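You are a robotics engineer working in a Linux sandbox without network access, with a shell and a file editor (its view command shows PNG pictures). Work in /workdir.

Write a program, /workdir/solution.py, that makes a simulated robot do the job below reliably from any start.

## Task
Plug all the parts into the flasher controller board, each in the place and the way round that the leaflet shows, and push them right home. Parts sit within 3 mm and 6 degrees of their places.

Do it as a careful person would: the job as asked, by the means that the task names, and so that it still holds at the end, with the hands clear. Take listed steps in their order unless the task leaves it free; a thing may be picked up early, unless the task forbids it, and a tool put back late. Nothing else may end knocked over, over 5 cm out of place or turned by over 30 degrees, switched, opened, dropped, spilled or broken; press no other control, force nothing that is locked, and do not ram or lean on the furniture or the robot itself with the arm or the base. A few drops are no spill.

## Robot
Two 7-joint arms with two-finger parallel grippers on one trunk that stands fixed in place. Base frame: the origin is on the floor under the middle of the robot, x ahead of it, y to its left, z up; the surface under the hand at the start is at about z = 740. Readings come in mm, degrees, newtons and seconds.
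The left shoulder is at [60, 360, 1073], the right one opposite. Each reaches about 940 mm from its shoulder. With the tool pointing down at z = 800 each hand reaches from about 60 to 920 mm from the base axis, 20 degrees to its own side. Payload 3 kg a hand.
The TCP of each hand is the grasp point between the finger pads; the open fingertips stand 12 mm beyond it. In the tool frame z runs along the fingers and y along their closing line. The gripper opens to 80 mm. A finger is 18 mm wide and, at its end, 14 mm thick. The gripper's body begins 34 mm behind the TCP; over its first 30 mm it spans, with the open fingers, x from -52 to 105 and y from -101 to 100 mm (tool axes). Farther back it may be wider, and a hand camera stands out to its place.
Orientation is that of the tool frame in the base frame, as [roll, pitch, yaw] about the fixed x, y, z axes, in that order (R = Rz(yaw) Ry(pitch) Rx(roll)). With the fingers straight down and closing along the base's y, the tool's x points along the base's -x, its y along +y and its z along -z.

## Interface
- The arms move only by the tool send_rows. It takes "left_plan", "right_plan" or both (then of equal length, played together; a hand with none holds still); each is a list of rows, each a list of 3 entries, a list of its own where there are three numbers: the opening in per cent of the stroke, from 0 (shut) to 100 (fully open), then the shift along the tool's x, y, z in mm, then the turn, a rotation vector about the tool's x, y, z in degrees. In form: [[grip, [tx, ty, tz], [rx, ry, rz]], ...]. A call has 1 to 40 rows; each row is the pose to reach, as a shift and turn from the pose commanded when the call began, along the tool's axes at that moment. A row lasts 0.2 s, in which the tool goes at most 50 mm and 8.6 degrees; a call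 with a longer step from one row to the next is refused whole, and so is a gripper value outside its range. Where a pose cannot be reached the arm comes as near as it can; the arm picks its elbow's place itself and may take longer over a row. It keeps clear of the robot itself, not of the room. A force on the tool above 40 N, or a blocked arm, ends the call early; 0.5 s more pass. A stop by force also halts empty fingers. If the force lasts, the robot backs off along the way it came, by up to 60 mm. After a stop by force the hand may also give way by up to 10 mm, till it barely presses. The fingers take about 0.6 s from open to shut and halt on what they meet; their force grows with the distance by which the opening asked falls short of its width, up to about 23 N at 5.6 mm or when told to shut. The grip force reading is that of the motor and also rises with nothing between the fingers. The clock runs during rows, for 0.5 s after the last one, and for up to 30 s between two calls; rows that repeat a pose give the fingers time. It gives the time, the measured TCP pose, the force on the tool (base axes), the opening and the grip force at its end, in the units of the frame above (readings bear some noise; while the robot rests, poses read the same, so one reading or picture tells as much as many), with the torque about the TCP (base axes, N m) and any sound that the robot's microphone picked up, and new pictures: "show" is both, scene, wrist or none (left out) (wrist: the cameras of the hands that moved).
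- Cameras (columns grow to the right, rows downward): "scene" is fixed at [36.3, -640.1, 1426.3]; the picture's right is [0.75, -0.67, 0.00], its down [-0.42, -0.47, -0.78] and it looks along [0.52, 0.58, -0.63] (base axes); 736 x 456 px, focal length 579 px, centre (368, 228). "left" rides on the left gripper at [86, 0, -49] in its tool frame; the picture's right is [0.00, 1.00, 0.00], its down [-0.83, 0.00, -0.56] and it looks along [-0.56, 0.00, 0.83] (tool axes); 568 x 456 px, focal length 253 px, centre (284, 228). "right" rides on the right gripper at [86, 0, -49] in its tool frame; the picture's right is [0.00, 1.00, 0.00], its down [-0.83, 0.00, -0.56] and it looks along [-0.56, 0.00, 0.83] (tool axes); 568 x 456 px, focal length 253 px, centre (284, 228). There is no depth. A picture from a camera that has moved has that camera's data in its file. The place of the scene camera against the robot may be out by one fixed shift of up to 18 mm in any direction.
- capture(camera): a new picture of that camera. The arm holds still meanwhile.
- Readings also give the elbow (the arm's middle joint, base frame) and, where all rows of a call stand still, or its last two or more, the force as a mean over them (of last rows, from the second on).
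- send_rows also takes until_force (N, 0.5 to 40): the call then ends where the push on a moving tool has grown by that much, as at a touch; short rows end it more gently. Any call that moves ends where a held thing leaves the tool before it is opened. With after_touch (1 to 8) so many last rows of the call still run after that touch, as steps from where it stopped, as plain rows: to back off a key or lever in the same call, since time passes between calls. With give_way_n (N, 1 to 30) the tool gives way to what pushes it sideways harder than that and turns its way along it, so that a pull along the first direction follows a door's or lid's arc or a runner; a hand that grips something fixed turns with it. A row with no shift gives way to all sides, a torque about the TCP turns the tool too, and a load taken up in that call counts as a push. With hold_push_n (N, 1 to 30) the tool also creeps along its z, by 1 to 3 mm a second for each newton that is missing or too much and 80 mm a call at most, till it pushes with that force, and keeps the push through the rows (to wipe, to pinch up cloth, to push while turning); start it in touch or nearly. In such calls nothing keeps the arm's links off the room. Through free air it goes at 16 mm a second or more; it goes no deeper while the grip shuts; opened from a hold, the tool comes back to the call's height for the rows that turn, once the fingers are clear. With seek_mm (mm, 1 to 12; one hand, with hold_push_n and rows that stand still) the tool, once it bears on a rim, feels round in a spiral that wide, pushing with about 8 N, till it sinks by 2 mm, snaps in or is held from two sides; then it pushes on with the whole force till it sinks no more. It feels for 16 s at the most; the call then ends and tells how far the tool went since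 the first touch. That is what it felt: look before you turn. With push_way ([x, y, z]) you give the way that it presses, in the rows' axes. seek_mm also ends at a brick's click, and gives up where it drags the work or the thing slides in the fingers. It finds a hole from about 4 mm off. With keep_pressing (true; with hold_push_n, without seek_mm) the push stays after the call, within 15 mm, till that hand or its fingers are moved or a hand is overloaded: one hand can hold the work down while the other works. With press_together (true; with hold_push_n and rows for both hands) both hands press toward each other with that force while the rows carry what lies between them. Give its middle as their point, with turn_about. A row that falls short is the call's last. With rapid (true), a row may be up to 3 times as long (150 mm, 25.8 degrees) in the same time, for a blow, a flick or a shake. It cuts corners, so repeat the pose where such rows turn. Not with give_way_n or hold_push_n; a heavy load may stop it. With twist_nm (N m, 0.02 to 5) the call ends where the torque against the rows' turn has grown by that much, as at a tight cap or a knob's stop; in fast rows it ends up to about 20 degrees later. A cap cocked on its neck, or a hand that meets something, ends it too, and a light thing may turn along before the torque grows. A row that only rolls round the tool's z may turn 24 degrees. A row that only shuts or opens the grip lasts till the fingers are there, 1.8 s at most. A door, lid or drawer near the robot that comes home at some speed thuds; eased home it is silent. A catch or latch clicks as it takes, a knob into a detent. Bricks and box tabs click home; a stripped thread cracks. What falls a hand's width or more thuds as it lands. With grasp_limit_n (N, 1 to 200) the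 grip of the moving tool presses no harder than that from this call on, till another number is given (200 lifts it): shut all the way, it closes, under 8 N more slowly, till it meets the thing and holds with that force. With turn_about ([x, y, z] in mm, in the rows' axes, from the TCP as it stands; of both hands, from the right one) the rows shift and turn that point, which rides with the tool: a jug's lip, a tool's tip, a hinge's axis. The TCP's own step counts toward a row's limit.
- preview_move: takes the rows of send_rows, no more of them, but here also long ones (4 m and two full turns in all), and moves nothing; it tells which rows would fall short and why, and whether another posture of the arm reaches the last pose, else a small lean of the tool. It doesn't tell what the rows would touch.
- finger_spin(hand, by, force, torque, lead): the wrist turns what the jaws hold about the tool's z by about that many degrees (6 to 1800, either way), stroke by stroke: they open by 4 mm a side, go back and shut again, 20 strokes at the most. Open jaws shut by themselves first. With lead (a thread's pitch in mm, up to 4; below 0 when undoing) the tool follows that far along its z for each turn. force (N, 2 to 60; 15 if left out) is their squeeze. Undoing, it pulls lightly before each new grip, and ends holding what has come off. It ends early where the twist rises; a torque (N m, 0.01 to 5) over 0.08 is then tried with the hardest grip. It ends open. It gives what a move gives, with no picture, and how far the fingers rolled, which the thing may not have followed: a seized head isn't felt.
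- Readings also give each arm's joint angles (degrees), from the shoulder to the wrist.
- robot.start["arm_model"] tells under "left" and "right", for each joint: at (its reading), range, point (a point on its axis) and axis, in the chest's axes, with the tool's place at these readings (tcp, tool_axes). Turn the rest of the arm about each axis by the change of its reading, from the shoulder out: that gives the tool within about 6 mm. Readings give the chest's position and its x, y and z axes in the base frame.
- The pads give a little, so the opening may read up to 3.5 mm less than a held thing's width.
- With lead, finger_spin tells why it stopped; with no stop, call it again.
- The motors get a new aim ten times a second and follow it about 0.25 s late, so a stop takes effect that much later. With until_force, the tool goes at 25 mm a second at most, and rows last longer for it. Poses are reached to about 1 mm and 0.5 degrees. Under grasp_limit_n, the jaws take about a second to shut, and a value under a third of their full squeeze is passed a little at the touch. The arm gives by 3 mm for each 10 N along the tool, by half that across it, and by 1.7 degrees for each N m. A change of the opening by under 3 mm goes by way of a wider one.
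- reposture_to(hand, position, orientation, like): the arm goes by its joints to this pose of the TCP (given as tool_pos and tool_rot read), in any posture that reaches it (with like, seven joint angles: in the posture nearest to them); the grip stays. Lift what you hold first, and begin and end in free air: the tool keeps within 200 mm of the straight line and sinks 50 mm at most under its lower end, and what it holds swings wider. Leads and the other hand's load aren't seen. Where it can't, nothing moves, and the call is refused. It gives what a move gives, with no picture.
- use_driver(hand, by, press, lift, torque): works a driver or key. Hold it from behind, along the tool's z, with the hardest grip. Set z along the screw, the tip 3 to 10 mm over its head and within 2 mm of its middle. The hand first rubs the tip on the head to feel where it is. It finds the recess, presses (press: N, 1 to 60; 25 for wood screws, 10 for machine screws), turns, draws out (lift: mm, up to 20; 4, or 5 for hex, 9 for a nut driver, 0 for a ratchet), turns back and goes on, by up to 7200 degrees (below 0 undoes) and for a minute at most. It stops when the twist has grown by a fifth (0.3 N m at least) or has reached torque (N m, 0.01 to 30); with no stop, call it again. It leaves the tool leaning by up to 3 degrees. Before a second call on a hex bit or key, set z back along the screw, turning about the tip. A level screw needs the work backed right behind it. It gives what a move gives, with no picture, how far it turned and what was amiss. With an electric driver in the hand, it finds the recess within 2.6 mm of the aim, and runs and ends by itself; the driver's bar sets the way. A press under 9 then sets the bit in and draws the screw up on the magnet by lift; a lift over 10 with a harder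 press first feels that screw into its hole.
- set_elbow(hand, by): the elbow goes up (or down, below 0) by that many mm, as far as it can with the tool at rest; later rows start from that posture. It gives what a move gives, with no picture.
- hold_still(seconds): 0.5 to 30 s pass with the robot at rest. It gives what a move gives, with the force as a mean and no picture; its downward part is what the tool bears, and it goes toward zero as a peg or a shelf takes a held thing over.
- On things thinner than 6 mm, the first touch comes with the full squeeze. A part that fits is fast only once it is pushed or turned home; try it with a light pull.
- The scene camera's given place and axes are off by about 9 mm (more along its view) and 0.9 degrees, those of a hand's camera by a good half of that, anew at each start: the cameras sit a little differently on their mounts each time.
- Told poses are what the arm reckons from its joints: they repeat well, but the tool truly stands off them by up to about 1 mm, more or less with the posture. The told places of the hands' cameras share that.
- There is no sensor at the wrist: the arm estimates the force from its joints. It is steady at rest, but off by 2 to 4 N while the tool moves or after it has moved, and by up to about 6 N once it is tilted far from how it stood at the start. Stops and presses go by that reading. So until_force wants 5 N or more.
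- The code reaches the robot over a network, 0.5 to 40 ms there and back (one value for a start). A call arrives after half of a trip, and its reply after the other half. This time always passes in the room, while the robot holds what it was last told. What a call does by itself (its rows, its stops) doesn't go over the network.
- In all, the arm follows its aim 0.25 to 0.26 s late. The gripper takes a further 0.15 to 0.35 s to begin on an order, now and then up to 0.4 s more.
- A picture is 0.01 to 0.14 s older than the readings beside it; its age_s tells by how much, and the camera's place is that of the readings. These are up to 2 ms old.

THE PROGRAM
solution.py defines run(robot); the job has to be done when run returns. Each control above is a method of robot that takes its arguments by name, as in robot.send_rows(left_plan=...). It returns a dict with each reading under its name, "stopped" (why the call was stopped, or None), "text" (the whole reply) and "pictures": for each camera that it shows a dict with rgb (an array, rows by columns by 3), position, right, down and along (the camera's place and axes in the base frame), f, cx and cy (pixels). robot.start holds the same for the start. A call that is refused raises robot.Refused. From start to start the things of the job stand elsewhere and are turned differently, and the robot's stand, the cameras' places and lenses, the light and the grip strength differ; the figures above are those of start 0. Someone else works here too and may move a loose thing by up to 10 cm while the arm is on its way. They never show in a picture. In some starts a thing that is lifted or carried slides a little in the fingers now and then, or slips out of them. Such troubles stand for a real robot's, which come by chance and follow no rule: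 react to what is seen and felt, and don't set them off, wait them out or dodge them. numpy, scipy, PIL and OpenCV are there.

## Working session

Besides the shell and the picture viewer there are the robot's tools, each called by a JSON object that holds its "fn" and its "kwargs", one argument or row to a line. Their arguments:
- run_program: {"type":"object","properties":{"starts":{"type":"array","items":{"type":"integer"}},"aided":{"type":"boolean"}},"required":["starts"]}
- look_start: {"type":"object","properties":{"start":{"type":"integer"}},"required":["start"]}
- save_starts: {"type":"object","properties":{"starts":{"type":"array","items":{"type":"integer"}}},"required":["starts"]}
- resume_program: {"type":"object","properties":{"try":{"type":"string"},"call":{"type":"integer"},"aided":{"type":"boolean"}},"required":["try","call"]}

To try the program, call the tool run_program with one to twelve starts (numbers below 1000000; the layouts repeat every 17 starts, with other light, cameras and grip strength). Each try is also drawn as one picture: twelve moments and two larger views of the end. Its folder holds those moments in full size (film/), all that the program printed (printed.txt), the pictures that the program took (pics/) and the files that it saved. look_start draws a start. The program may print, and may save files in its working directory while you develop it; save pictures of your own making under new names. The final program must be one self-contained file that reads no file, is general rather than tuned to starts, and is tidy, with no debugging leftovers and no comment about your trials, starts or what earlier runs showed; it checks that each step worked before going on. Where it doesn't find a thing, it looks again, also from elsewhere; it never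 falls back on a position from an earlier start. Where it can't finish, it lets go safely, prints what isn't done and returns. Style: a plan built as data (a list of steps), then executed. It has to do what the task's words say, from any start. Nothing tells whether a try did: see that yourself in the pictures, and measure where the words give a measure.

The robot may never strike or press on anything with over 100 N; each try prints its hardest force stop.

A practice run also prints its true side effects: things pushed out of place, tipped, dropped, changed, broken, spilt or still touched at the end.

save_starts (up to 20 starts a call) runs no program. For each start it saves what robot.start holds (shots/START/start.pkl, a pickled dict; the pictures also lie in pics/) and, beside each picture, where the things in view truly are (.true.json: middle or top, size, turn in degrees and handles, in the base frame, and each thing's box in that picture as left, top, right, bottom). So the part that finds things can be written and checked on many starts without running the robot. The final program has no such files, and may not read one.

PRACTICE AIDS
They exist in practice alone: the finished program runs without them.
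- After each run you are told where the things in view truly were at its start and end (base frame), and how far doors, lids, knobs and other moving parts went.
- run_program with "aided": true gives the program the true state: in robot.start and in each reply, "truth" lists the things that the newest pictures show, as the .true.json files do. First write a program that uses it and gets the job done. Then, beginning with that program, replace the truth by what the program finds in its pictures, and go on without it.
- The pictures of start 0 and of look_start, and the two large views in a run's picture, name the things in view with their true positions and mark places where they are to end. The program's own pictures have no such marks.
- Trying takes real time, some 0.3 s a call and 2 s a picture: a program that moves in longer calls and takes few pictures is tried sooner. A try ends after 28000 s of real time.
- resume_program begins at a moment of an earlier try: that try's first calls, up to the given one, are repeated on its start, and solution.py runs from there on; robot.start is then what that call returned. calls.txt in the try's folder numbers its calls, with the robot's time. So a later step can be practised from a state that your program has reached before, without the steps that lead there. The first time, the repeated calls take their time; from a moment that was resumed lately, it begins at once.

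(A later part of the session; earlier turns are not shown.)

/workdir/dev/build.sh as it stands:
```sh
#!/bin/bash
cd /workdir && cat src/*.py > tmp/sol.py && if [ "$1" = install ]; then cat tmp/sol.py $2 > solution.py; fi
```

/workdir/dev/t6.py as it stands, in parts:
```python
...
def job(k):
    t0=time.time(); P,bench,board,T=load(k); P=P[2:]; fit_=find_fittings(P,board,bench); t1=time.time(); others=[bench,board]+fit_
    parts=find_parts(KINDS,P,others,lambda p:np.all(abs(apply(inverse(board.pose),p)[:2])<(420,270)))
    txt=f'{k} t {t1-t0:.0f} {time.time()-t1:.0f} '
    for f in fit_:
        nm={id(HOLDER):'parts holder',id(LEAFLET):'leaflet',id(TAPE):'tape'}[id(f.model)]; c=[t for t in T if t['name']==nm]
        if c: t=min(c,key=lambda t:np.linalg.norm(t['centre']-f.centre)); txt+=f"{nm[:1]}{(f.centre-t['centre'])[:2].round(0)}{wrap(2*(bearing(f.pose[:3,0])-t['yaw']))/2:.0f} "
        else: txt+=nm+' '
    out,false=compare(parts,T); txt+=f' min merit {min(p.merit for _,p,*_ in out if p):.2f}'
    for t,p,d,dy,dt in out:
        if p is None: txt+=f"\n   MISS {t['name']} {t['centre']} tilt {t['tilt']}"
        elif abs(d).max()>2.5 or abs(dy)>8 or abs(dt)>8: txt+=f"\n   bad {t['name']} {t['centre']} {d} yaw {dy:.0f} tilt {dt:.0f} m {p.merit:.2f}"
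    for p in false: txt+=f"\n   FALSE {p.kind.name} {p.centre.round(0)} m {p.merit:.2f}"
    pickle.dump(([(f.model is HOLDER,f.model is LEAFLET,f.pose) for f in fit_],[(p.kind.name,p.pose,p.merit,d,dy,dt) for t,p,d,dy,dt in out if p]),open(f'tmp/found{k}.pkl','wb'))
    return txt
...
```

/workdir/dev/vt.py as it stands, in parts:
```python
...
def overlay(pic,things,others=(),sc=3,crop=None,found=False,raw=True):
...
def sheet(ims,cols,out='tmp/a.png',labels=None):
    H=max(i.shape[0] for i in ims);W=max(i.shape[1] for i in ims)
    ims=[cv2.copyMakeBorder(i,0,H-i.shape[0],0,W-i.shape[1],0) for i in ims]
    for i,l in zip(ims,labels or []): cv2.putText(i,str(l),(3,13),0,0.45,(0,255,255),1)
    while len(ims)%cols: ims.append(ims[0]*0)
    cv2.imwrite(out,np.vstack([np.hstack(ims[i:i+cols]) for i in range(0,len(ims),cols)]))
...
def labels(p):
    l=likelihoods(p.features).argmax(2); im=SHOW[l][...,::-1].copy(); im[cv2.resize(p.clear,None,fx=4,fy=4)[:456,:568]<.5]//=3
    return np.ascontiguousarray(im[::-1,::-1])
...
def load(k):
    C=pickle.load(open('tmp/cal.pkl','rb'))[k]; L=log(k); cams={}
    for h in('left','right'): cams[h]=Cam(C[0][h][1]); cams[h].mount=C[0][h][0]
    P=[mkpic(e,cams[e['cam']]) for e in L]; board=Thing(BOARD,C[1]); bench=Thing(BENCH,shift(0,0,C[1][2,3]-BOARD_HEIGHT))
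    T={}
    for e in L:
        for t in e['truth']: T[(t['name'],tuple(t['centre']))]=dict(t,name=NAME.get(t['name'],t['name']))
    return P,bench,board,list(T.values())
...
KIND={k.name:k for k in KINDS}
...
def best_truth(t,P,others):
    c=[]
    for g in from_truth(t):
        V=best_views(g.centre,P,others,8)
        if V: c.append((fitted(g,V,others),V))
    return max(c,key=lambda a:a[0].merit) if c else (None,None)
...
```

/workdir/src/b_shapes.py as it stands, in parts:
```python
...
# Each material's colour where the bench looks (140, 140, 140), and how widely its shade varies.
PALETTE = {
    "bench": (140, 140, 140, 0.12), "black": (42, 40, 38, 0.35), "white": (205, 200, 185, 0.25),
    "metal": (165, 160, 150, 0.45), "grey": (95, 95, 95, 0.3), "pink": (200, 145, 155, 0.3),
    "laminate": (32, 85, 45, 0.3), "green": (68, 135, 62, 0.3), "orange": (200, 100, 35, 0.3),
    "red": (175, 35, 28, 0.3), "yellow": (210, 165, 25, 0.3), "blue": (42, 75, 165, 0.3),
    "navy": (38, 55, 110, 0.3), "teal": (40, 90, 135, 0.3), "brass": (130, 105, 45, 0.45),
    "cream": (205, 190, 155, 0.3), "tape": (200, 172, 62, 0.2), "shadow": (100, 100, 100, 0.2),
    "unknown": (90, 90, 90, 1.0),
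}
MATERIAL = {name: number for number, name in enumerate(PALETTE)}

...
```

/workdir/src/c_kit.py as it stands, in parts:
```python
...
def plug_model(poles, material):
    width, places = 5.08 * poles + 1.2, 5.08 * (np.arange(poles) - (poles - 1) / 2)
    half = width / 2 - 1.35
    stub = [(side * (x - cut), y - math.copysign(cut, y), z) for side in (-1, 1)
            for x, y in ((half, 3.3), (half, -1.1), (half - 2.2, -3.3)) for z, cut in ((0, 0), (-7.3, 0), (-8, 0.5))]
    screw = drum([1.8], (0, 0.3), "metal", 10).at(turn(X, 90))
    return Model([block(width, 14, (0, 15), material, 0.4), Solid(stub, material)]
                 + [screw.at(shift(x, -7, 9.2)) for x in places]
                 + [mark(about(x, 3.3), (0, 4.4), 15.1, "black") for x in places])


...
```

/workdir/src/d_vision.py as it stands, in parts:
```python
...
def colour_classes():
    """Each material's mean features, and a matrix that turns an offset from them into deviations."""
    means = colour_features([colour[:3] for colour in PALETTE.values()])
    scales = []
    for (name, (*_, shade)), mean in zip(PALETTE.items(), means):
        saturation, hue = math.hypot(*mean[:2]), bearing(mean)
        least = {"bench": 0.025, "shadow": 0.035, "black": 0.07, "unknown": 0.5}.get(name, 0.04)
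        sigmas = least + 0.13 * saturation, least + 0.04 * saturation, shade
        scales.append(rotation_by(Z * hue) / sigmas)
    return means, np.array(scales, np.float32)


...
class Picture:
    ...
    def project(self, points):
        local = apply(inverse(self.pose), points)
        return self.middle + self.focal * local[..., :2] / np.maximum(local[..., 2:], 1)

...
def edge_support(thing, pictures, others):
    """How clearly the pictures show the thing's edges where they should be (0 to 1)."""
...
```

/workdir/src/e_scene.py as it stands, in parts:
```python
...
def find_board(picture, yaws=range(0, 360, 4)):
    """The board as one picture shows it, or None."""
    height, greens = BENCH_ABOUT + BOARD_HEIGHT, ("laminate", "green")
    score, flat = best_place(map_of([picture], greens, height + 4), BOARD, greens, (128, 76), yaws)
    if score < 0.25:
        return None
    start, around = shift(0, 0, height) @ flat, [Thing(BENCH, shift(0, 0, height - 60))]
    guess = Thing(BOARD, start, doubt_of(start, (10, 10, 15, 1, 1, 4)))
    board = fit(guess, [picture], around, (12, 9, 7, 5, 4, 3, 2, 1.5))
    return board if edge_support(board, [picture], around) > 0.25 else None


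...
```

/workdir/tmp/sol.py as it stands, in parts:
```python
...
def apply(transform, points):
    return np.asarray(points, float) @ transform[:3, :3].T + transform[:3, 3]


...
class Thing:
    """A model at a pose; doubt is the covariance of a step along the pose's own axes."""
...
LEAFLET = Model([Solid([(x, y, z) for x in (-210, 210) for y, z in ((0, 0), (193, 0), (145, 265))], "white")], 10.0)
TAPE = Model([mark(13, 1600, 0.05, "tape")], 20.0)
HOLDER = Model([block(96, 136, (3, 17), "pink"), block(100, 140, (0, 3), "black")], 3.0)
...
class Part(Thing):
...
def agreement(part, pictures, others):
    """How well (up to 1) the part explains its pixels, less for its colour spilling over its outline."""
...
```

```bash
cd /workdir; cat dev/base.py dev/iktest.py dev/e4.py dev/data.py dev/t3.py
```

```text
import math, pickle, json, time
import numpy as np, cv2
from scipy.spatial.transform import Rotation as Rot
def rotm(rpy): return Rot.from_euler('xyz', rpy, degrees=True).as_matrix()
def rv(axis, deg): 
    a=np.asarray(axis,float); return Rot.from_rotvec(a/np.linalg.norm(a)*math.radians(deg)).as_matrix()
X,Y,Z=np.eye(3)
DOWN=np.diag([-1.,1,-1])
def tool(yaw=0,tilt=0):
    return rv(Z,yaw)@DOWN@rv(Y,tilt)
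CAMP=np.array([86.,0,-49]); CAMA=np.array([-0.563,0,0.8266])
class Dev:
    def __init__(s,robot):
        s.r=robot; s.last=robot.start; s.grip={'left':100,'right':100}; s.log=[]
    def pose(s,h):
        return rotm(s.last[h+'_tool_rot']),np.array(s.last[h+'_tool_pos'],float)
    def rows(s,h,R,p,step=40,ang=7.5,grip=None):
        R0,p0=s.pose(h)
        d=R0.T@(np.asarray(p,float)-p0); w=Rot.from_matrix(R0.T@R).as_rotvec(degrees=True)
        n=max(1,int(math.ceil(max(np.linalg.norm(d)/step,np.linalg.norm(w)/ang))))
        g=s.grip[h] if grip is None else grip
        s.grip[h]=g
        return [[g,(d*k/n).tolist(),(w*k/n).tolist()] for k in range(1,n+1)]
    def move(s,h,R,p,step=40,ang=7.5,grip=None,hold=1,**kw):
        while True:
            rows=s.rows(h,R,p,step,ang,grip); more=len(rows)+hold>40
            rows=rows[:35] if more else rows+[rows[-1]]*hold
            s.last=s.r.send_rows(**{h+'_plan':rows},**kw)
            if s.last['stopped']: print('STOP',s.last['stopped']); break
            if not more: break
        R1,p1=s.pose(h)
        print(h,'t',s.last['time_s'],'err',np.round(p1-p,1),np.round(Rot.from_matrix(R1@R.T).as_rotvec(degrees=True),1),'F',s.last[h+'_wrist_force'],'w',s.last[h+'_width'],'q',s.last[h+'_joint angles'])
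        return s.last
    def setgrip(s,h,g,**kw):
        s.grip[h]=g
        s.last=s.r.send_rows(**{h+'_plan':[[g,[0,0,0],[0,0,0]]]*3},**kw)
        print(h,'grip',s.last[h+'_width'],s.last[h+'_grasp_force'],s.last['stopped'])
    def look(s,h,target,dist,yaw=0,tilt=0,**kw):
        R=tool(yaw,tilt); p=np.asarray(target,float)-R@CAMA*dist-R@CAMP
        s.move(h,R,p,**kw); return s.snap(h)
    def snap(s,c,tag=''):
        r=s.r.capture(camera=c)
        s.log.append(dict(cam=c,tag=tag,pic=r['pictures'][c],state={k:v for k,v in s.last.items() if k not in('pictures',)},truth=r.get('truth')))
        return r
    def save(s): pickle.dump(s.log,open('log.pkl','wb'))
def put(d,h,yaw,p,force=12):
    d.move(h,tool(yaw),np.array(p)+[0,0,22]); d.move(h,tool(yaw),np.array(p)+[0,0,22]); d.snap(h,'over')
    d.move(h,tool(yaw),np.array(p)+[0,0,-4],step=3,until_force=force,hold=0); print('   z above home',round(d.pose(h)[1][2]-p[2],1),[l for l in d.last['text'].split('\n') if 'sound' in l or 'heard' in l])
    d.snap(h,'in')
import pickle, numpy as np, math
from scipy.spatial.transform import Rotation as Rot
np.set_printoptions(suppress=True,precision=1,linewidth=150)
st=pickle.load(open('shots/0/start.pkl','rb')); L=pickle.load(open('runs/004_start0/log.pkl','rb'))
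m=st['arm_model']['right']; c=np.array(st['chest position'])
P=np.array(m['point'])+c; A=np.array(m['axis']); A/=np.linalg.norm(A,axis=1)[:,None]; at=np.array(m['at'])
def fk(q):
    R=np.eye(3); t=np.zeros(3); ps=[];ax=[]
    for i in range(7):
        ps.append(R@P[i]+t); ax.append(R@A[i]); Ri=Rot.from_rotvec(A[i]*math.radians(q[i]-at[i])).as_matrix()
        t=t+R@(P[i]-Ri@P[i]); R=R@Ri
    p=R@(np.array(m['tcp'])+c)+t; ax=np.array(ax)
    return R@np.array(m['tool_axes']).T,p,np.vstack([np.cross(ax,p-np.array(ps)).T/1000,ax.T])
def track(q,R1,p1,W,k,qref):
    R0,p0,_=fk(q); w=Rot.from_matrix(R1@R0.T).as_rotvec(); n=max(1,int(math.ceil(max(np.linalg.norm(p1-p0)/40,np.linalg.norm(w)*57.3/7.5))))*2
    for s in list(np.arange(1,n+1)/n)+[1]*7:
        R,p,J=fk(q); e=np.r_[(p0+s*(p1-p0)-p)/1000,Rot.from_matrix(Rot.from_rotvec(w*s).as_matrix()@R0@R.T).as_rotvec()]
        Ji=W[:,None]*J.T@np.linalg.inv(J*W@J.T+1e-6*np.eye(6))
        q=q+np.degrees(Ji@e)+(np.eye(7)-Ji@J)@(k*(qref-q))
    return q
for k in (0,0.01,0.03):
  errs=[]
  for i in range(6,31):
    a,b=L[i-1]['state'],L[i]['state']; q0=np.array(a['right_joint angles']); q1=np.array(b['right_joint angles'])
    R1=Rot.from_euler('xyz',b['right_tool_rot'],degrees=True).as_matrix()
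    q=track(q0,R1,np.array(b['right_tool_pos']),np.ones(7),k,at); errs.append(abs(q-q1).max())
    if k==0 and i%4==0: print(q1,q-q1,fk(q1)[1]-b['right_tool_pos'])
  print(k,np.array(errs))
def run(robot):
    d=Dev(robot)
    def both(pl,pr):
        rl=d.rows('left',*pl); rr=d.rows('right',*pr); n=max(len(rl),len(rr))+1
        d.last=robot.send_rows(left_plan=rl+[rl[-1]]*(n-len(rl)),right_plan=rr+[rr[-1]]*(n-len(rr)))
        if d.last['stopped']: print(d.last['stopped'])
    def cam(p,yaw,tilt):
        R=tool(yaw,tilt); return R,np.array(p,float)-R@CAMP
    both(cam([520,260,1200],0,25),cam([520,-260,1200],0,25))
    T=d.snap('left','high')['truth']+d.snap('right','high')['truth']
    H=[t['centre'] for t in T if t['name']=='parts holder']; a=max(H,key=lambda c:c[1]); b=min(H,key=lambda c:c[1])
    bx,by=(a[0]+b[0])/2,(a[1]+b[1])/2; print(bx,by)
    d.move('right',tool(),[400,-560,1050])
    for h,s in(('left',1),('right',-1)):
        for dx,dy,z,yaw,tilt in [(-110,290,1020,0,34),(0,290,1010,0,12),(0,140,1010,0,12),(-110,130,1020,0,34),(-110,-10*s,980,0,25),(-60,110,940,-60,10)]:
            d.move(h,*cam([bx+dx,by+s*dy,z],yaw*s,tilt)); d.snap(h,'survey')
        d.move(h,tool(),[400,s*560,1050])
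    d.save()
import pickle, glob
def run_of(k): return f'runs/00{6 if k<9 else 7}_start{k}'
def log(k): return pickle.load(open(run_of(k)+'/log.pkl','rb'))
def start(k): return pickle.load(open(f'shots/{k}/start.pkl','rb'))
from vt import *
def survey(k):
    L=log(k); cams={h:Cam() for h in('left','right')}; S=[]; ok=''
    for i,e in enumerate(L):
        if i not in (0,1,4,5,6,7,10,11,12,13): continue
        cam=cams[e['cam']]; p=mkpic(e,cam); b=find_board(p,*([bearing(S[0][1].pose[:3,0])+np.arange(-4,5,2)] if S else [])); ok+='.x'[b is None]
        if b is None: continue
        if (cam.tint==1).all(): cam.tint=tint_of(p,b)
        S.append((p,b))
    S=[(p,inverse(p.pose)@b.pose,b.doubt) for p,b in S]
    calibrate(S)
    for c in cams.values(): centre_on_pads(c,[s[0] for s in S])
    B=calibrate(S); res=np.array([step_between(B,p.pose@l) for p,l,_ in S])
    print(k,ok,B[:3,3],round(bearing(B[:3,0]),2),'L',step_between(NOM,cams['left'].mount).round(1),'R',step_between(NOM,cams['right'].mount).round(1),'res',abs(res).max(0)[:3].round(1))
    return cams,B
if __name__=='__main__':
    out={}
    for k in range(17):
        cams,B=survey(k); out[k]=({h:(c.mount,c.tint) for h,c in cams.items()},B)
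    pickle.dump(out,open('tmp/cal.pkl','wb'))
```

View /workdir/start0/pics/000_scene.png

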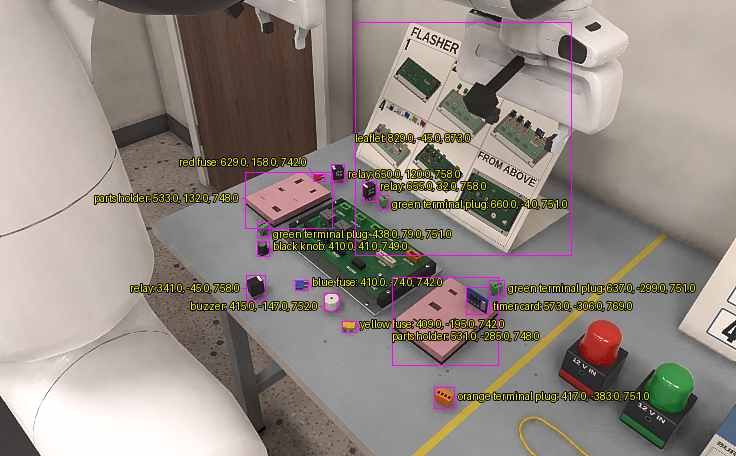

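```bash
cd /workdir; python3 - <<'E'
import re
s=open('src/b_shapes.py').read()
a=s.index('PALETTE = {'); b=s.index('MATERIAL =')
s=s[:a]+'''PALETTE = {
    "bench": (140, 140, 140, 0.12), "black": (44, 42, 41, 0.35), "white": (205, 195, 182, 0.25),
    "metal": (150, 144, 138, 0.45), "grey": (93, 91, 90, 0.3), "pink": (204, 147, 149, 0.3),
    "laminate": (40, 84, 48, 0.3), "green": (68, 120, 62, 0.3), "orange": (182, 93, 40, 0.3),
    "red": (172, 50, 44, 0.3), "yellow": (207, 165, 42, 0.3), "blue": (52, 82, 156, 0.3),
    "navy": (45, 56, 100, 0.3), "teal": (47, 81, 112, 0.3), "brass": (100, 84, 44, 0.5),
    "cream": (175, 160, 130, 0.3), "tape": (195, 168, 65, 0.2), "shadow": (100, 100, 100, 0.2),
    "dark green": (37, 66, 31, 0.35), "dark orange": (90, 40, 15, 0.35), "unknown": (90, 90, 90, 1.0),
}
'''+s[b:]
open('src/b_shapes.py','w').write(s)
s=open('src/c_kit.py').read()
s=s.replace('''(0, 4.4), 15.1, "black")''','''(0, 4.4), 15.1, "dark " + material)''')
open('src/c_kit.py','w').write(s)
s=open('src/d_vision.py').read()
s=s.replace("least + 0.13 * saturation, least + 0.04 * saturation","least + 0.16 * saturation, least + 0.03 * saturation")
open('src/d_vision.py','w').write(s)
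s=open('src/e_scene.py').read()
s=s.replace('("laminate", "green")','("laminate", "green", "dark green")')
open('src/e_scene.py','w').write(s)
E
cd dev; time python3 t6.py
```

```text
0 t 3 40 p[0. 0.]-0 p[-0.  0.]-0 l[3. 1.]-0 tape  min merit 0.47
   bad buzzer [415.0, -147.0, 752.0] [-0.19 -1.82  0.66] yaw 0 tilt 178 m 0.53
1 t 3 30 p[-0. -0.]0 p[ 1. -1.]1 l[4. 1.]0 tape  min merit 0.47
   bad buzzer [489.0, 8.0, 752.0] [ 0.02 -1.   -0.51] yaw 0 tilt 88 m 0.55
2 t 3 34 p[0. 0.]-0 p[-1.  0.]-1 l[ 2. -0.]-0 tape  min merit 0.46
   bad relay [422.0, 44.0, 758.0] [-0.4   0.6   2.61] yaw -1 tilt 1 m 0.70
   bad yellow fuse [352.0, 8.0, 742.0] [-0.36  0.77  2.72] yaw 0 tilt -1 m 0.76
   MISS green plug [568.0, -15.0, 751.0] tilt 0
3 t 3 31 p[ 1. -1.]0 p[0. 1.]0 l[3. 0.]-0 tape  min merit 0.51
4 t 3 29 p[ 0. -1.]-0 p[-0.  0.]-0 l[3. 0.]1 tape  min merit 0.50
5 t 3 39 p[1. 0.]0 p[-0.  0.]0 l[2. 1.]1 tape  min merit 0.49
   MISS relay [422.0, 31.0, 758.0] tilt 0
   bad buzzer [423.0, -85.0, 752.0] [-1.34  0.84 -0.3 ] yaw 0 tilt 90 m 0.55
6 t 2 31 p[-0. -0.]-0 p[ 0. -1.]0 l[3. 0.]0 tape  min merit 0.49
   bad green plug [430.0, -24.0, 751.0] [ 0.16 -2.   -3.19] yaw 73 tilt 90 m 0.49
7 t 2 38 p[0. 0.]0 p[ 1. -1.]0 l[ 5. -1.]0 tape  min merit 0.67
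   bad green plug [625.0, 162.0, 748.0] [ 0.15 -0.17  0.48] yaw 105 tilt 0 m 0.80
   MISS timer card [793.0, -333.0, 769.0] tilt 3
8 t 2 30 p[0. 1.]-0 p[0. 1.]-0 l[2. 1.]-0 tape  min merit 0.50
   MISS orange plug [571.0, -160.0, 760.0] tilt 0
   MISS timer card [612.0, -154.0, 769.0] tilt 3
   bad buzzer [421.0, 165.0, 752.0] [-0.83  0.58  5.53] yaw 0 tilt 179 m 0.50
9 t 2 32 p[0. 1.]-0 p[1. 1.]-0 l[4. 1.]0 tape  min merit 0.47
   bad green plug [717.0, 228.0, 748.0] [0.37 0.75 1.32] yaw 106 tilt 0 m 0.74
   MISS timer card [675.0, -165.0, 769.0] tilt 3
10 t 2 29 p[ 1. -0.]-0 p[ 1. -1.]-0 l[3. 0.]-0 tape  min merit 0.46
   bad green plug [679.0, 116.0, 747.0] [-0.03  0.25  0.84] yaw 178 tilt -1 m 0.81
   bad green plug [597.0, -174.0, 751.0] [ 1.21 -2.72  1.66] yaw -88 tilt 177 m 0.56
   bad buzzer [439.0, -203.0, 752.0] [ 0.81 -0.61 -0.09] yaw 0 tilt 90 m 0.58
11 t 2 36 p[-0. -0.]-0 p[-0. -0.]0 l[3. 0.]0 tape  min merit 0.49
   bad green plug [777.0, 253.0, 747.0] [-0.92  0.2   0.42] yaw -180 tilt -1 m 0.83
12 t 3 31 p[-0.  0.]-0 p[-0.  1.]-0 l[3. 1.]0 tape  min merit 0.61
   MISS orange plug [583.0, -165.0, 760.0] tilt 0
   MISS timer card [625.0, -165.0, 769.0] tilt 3
13 t 2 30 p[-0. -0.]0 p[0. 0.]-0 l[ 4. -1.]-0 tape  min merit 0.67
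   MISS timer card [451.0, -164.0, 769.0] tilt 3
14 t 2 31 p[1. 1.]-0 p[ 0. -1.]0 l[ 4. -0.]-1 tape  min merit 0.50
   MISS relay [456.0, 5.0, 758.0] tilt 0
15 t 2 35 p[-0. -0.]-0 p[-0. -0.]-0 l[ 3. -0.]-0 tape  min merit 0.54
   MISS green plug [591.0, 254.0, 760.0] tilt 0
   MISS timer card [639.0, -216.0, 769.0] tilt 3
   bad buzzer [426.0, -36.0, 752.0] [-2.56 -2.52 -0.56] yaw 0 tilt 179 m 0.54
16 t 2 33 p[0. 0.]-0 p[ 1. -1.]-0 l[3. 0.]0 tape  min merit 0.48
   bad buzzer [519.0, -175.0, 752.0] [-0.18  1.01  0.91] yaw 0 tilt 91 m 0.58
real	5m0.673s
user	9m46.767s
sys	0m5.784s
```

```bash
cd /workdir/dev; cat > t9.py <<'E'
from vt import *
# usage: t9.py k:name:x  ...   shows truth-seeded fit and found fit
ims=[];lab=[]
for a in sys.argv[1:]:
    k,name,x=a.split(':'); k=int(k); P,bench,board,T=load(k); P=P[2:]
    F,parts=pickle.load(open(f'tmp/found{k}.pkl','rb')); others=[bench,board]+[Thing(HOLDER if h else LEAFLET if l else TAPE,w) for h,l,w in F]
    t=min([t for t in T if t['name'].startswith(name)],key=lambda t:abs(t['centre'][0]-float(x)))
    p,V=best_truth(t,P,others)
    V=V[:3]; print(a,t['centre'],t['yaw'],t['tilt'],'truth-seeded merit %.2f agree %.2f edge %.2f'%(p.merit,agreement(p,V,others),edge_support(p,V,others)))
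    f=[Part(KIND[n].model,w,None,KIND[n]) for n,w,*_ in parts if np.linalg.norm(apply(w,KIND[n].model.centre)-t['centre'])<12]
    for v in V[:2]:
        ims.append(overlay(v,[p],others,5,28)); lab.append(a)
        c=v.project(p.centre).astype(int); ims.append(overlay(v,f,others,5,(c[0]-28,c[1]-28,c[0]+28,c[1]+28))); lab.append('found')
        L=labels(v)[::-1,::-1]; L=cv2.copyMakeBorder(L,28,28,28,28,0)[c[1]:c[1]+56,c[0]:c[0]+56][::-1,::-1]; ims.append(cv2.resize(L,None,fx=5,fy=5,interpolation=cv2.INTER_NEAREST)); lab.append('')
sheet(ims,6,labels=lab)
E
python3 t9.py 10:green:679 11:green:777 7:green:625 8:timer:612 0:buzzer:415
```

```text
10:green:679 [679.0, 116.0, 747.0] -33.0 90 truth-seeded merit 0.77 agree 0.83 edge 0.46
11:green:777 [777.0, 253.0, 747.0] -99.0 90 truth-seeded merit 0.77 agree 0.85 edge 0.46
7:green:625 [625.0, 162.0, 748.0] -31.0 90 truth-seeded merit 0.79 agree 0.87 edge 0.49
8:timer:612 [612.0, -154.0, 769.0] -82.0 3 truth-seeded merit 0.39 agree 0.29 edge 0.35
0:buzzer:415 [415.0, -147.0, 752.0] -47.0 0 truth-seeded merit 0.75 agree 0.76 edge 0.53
```

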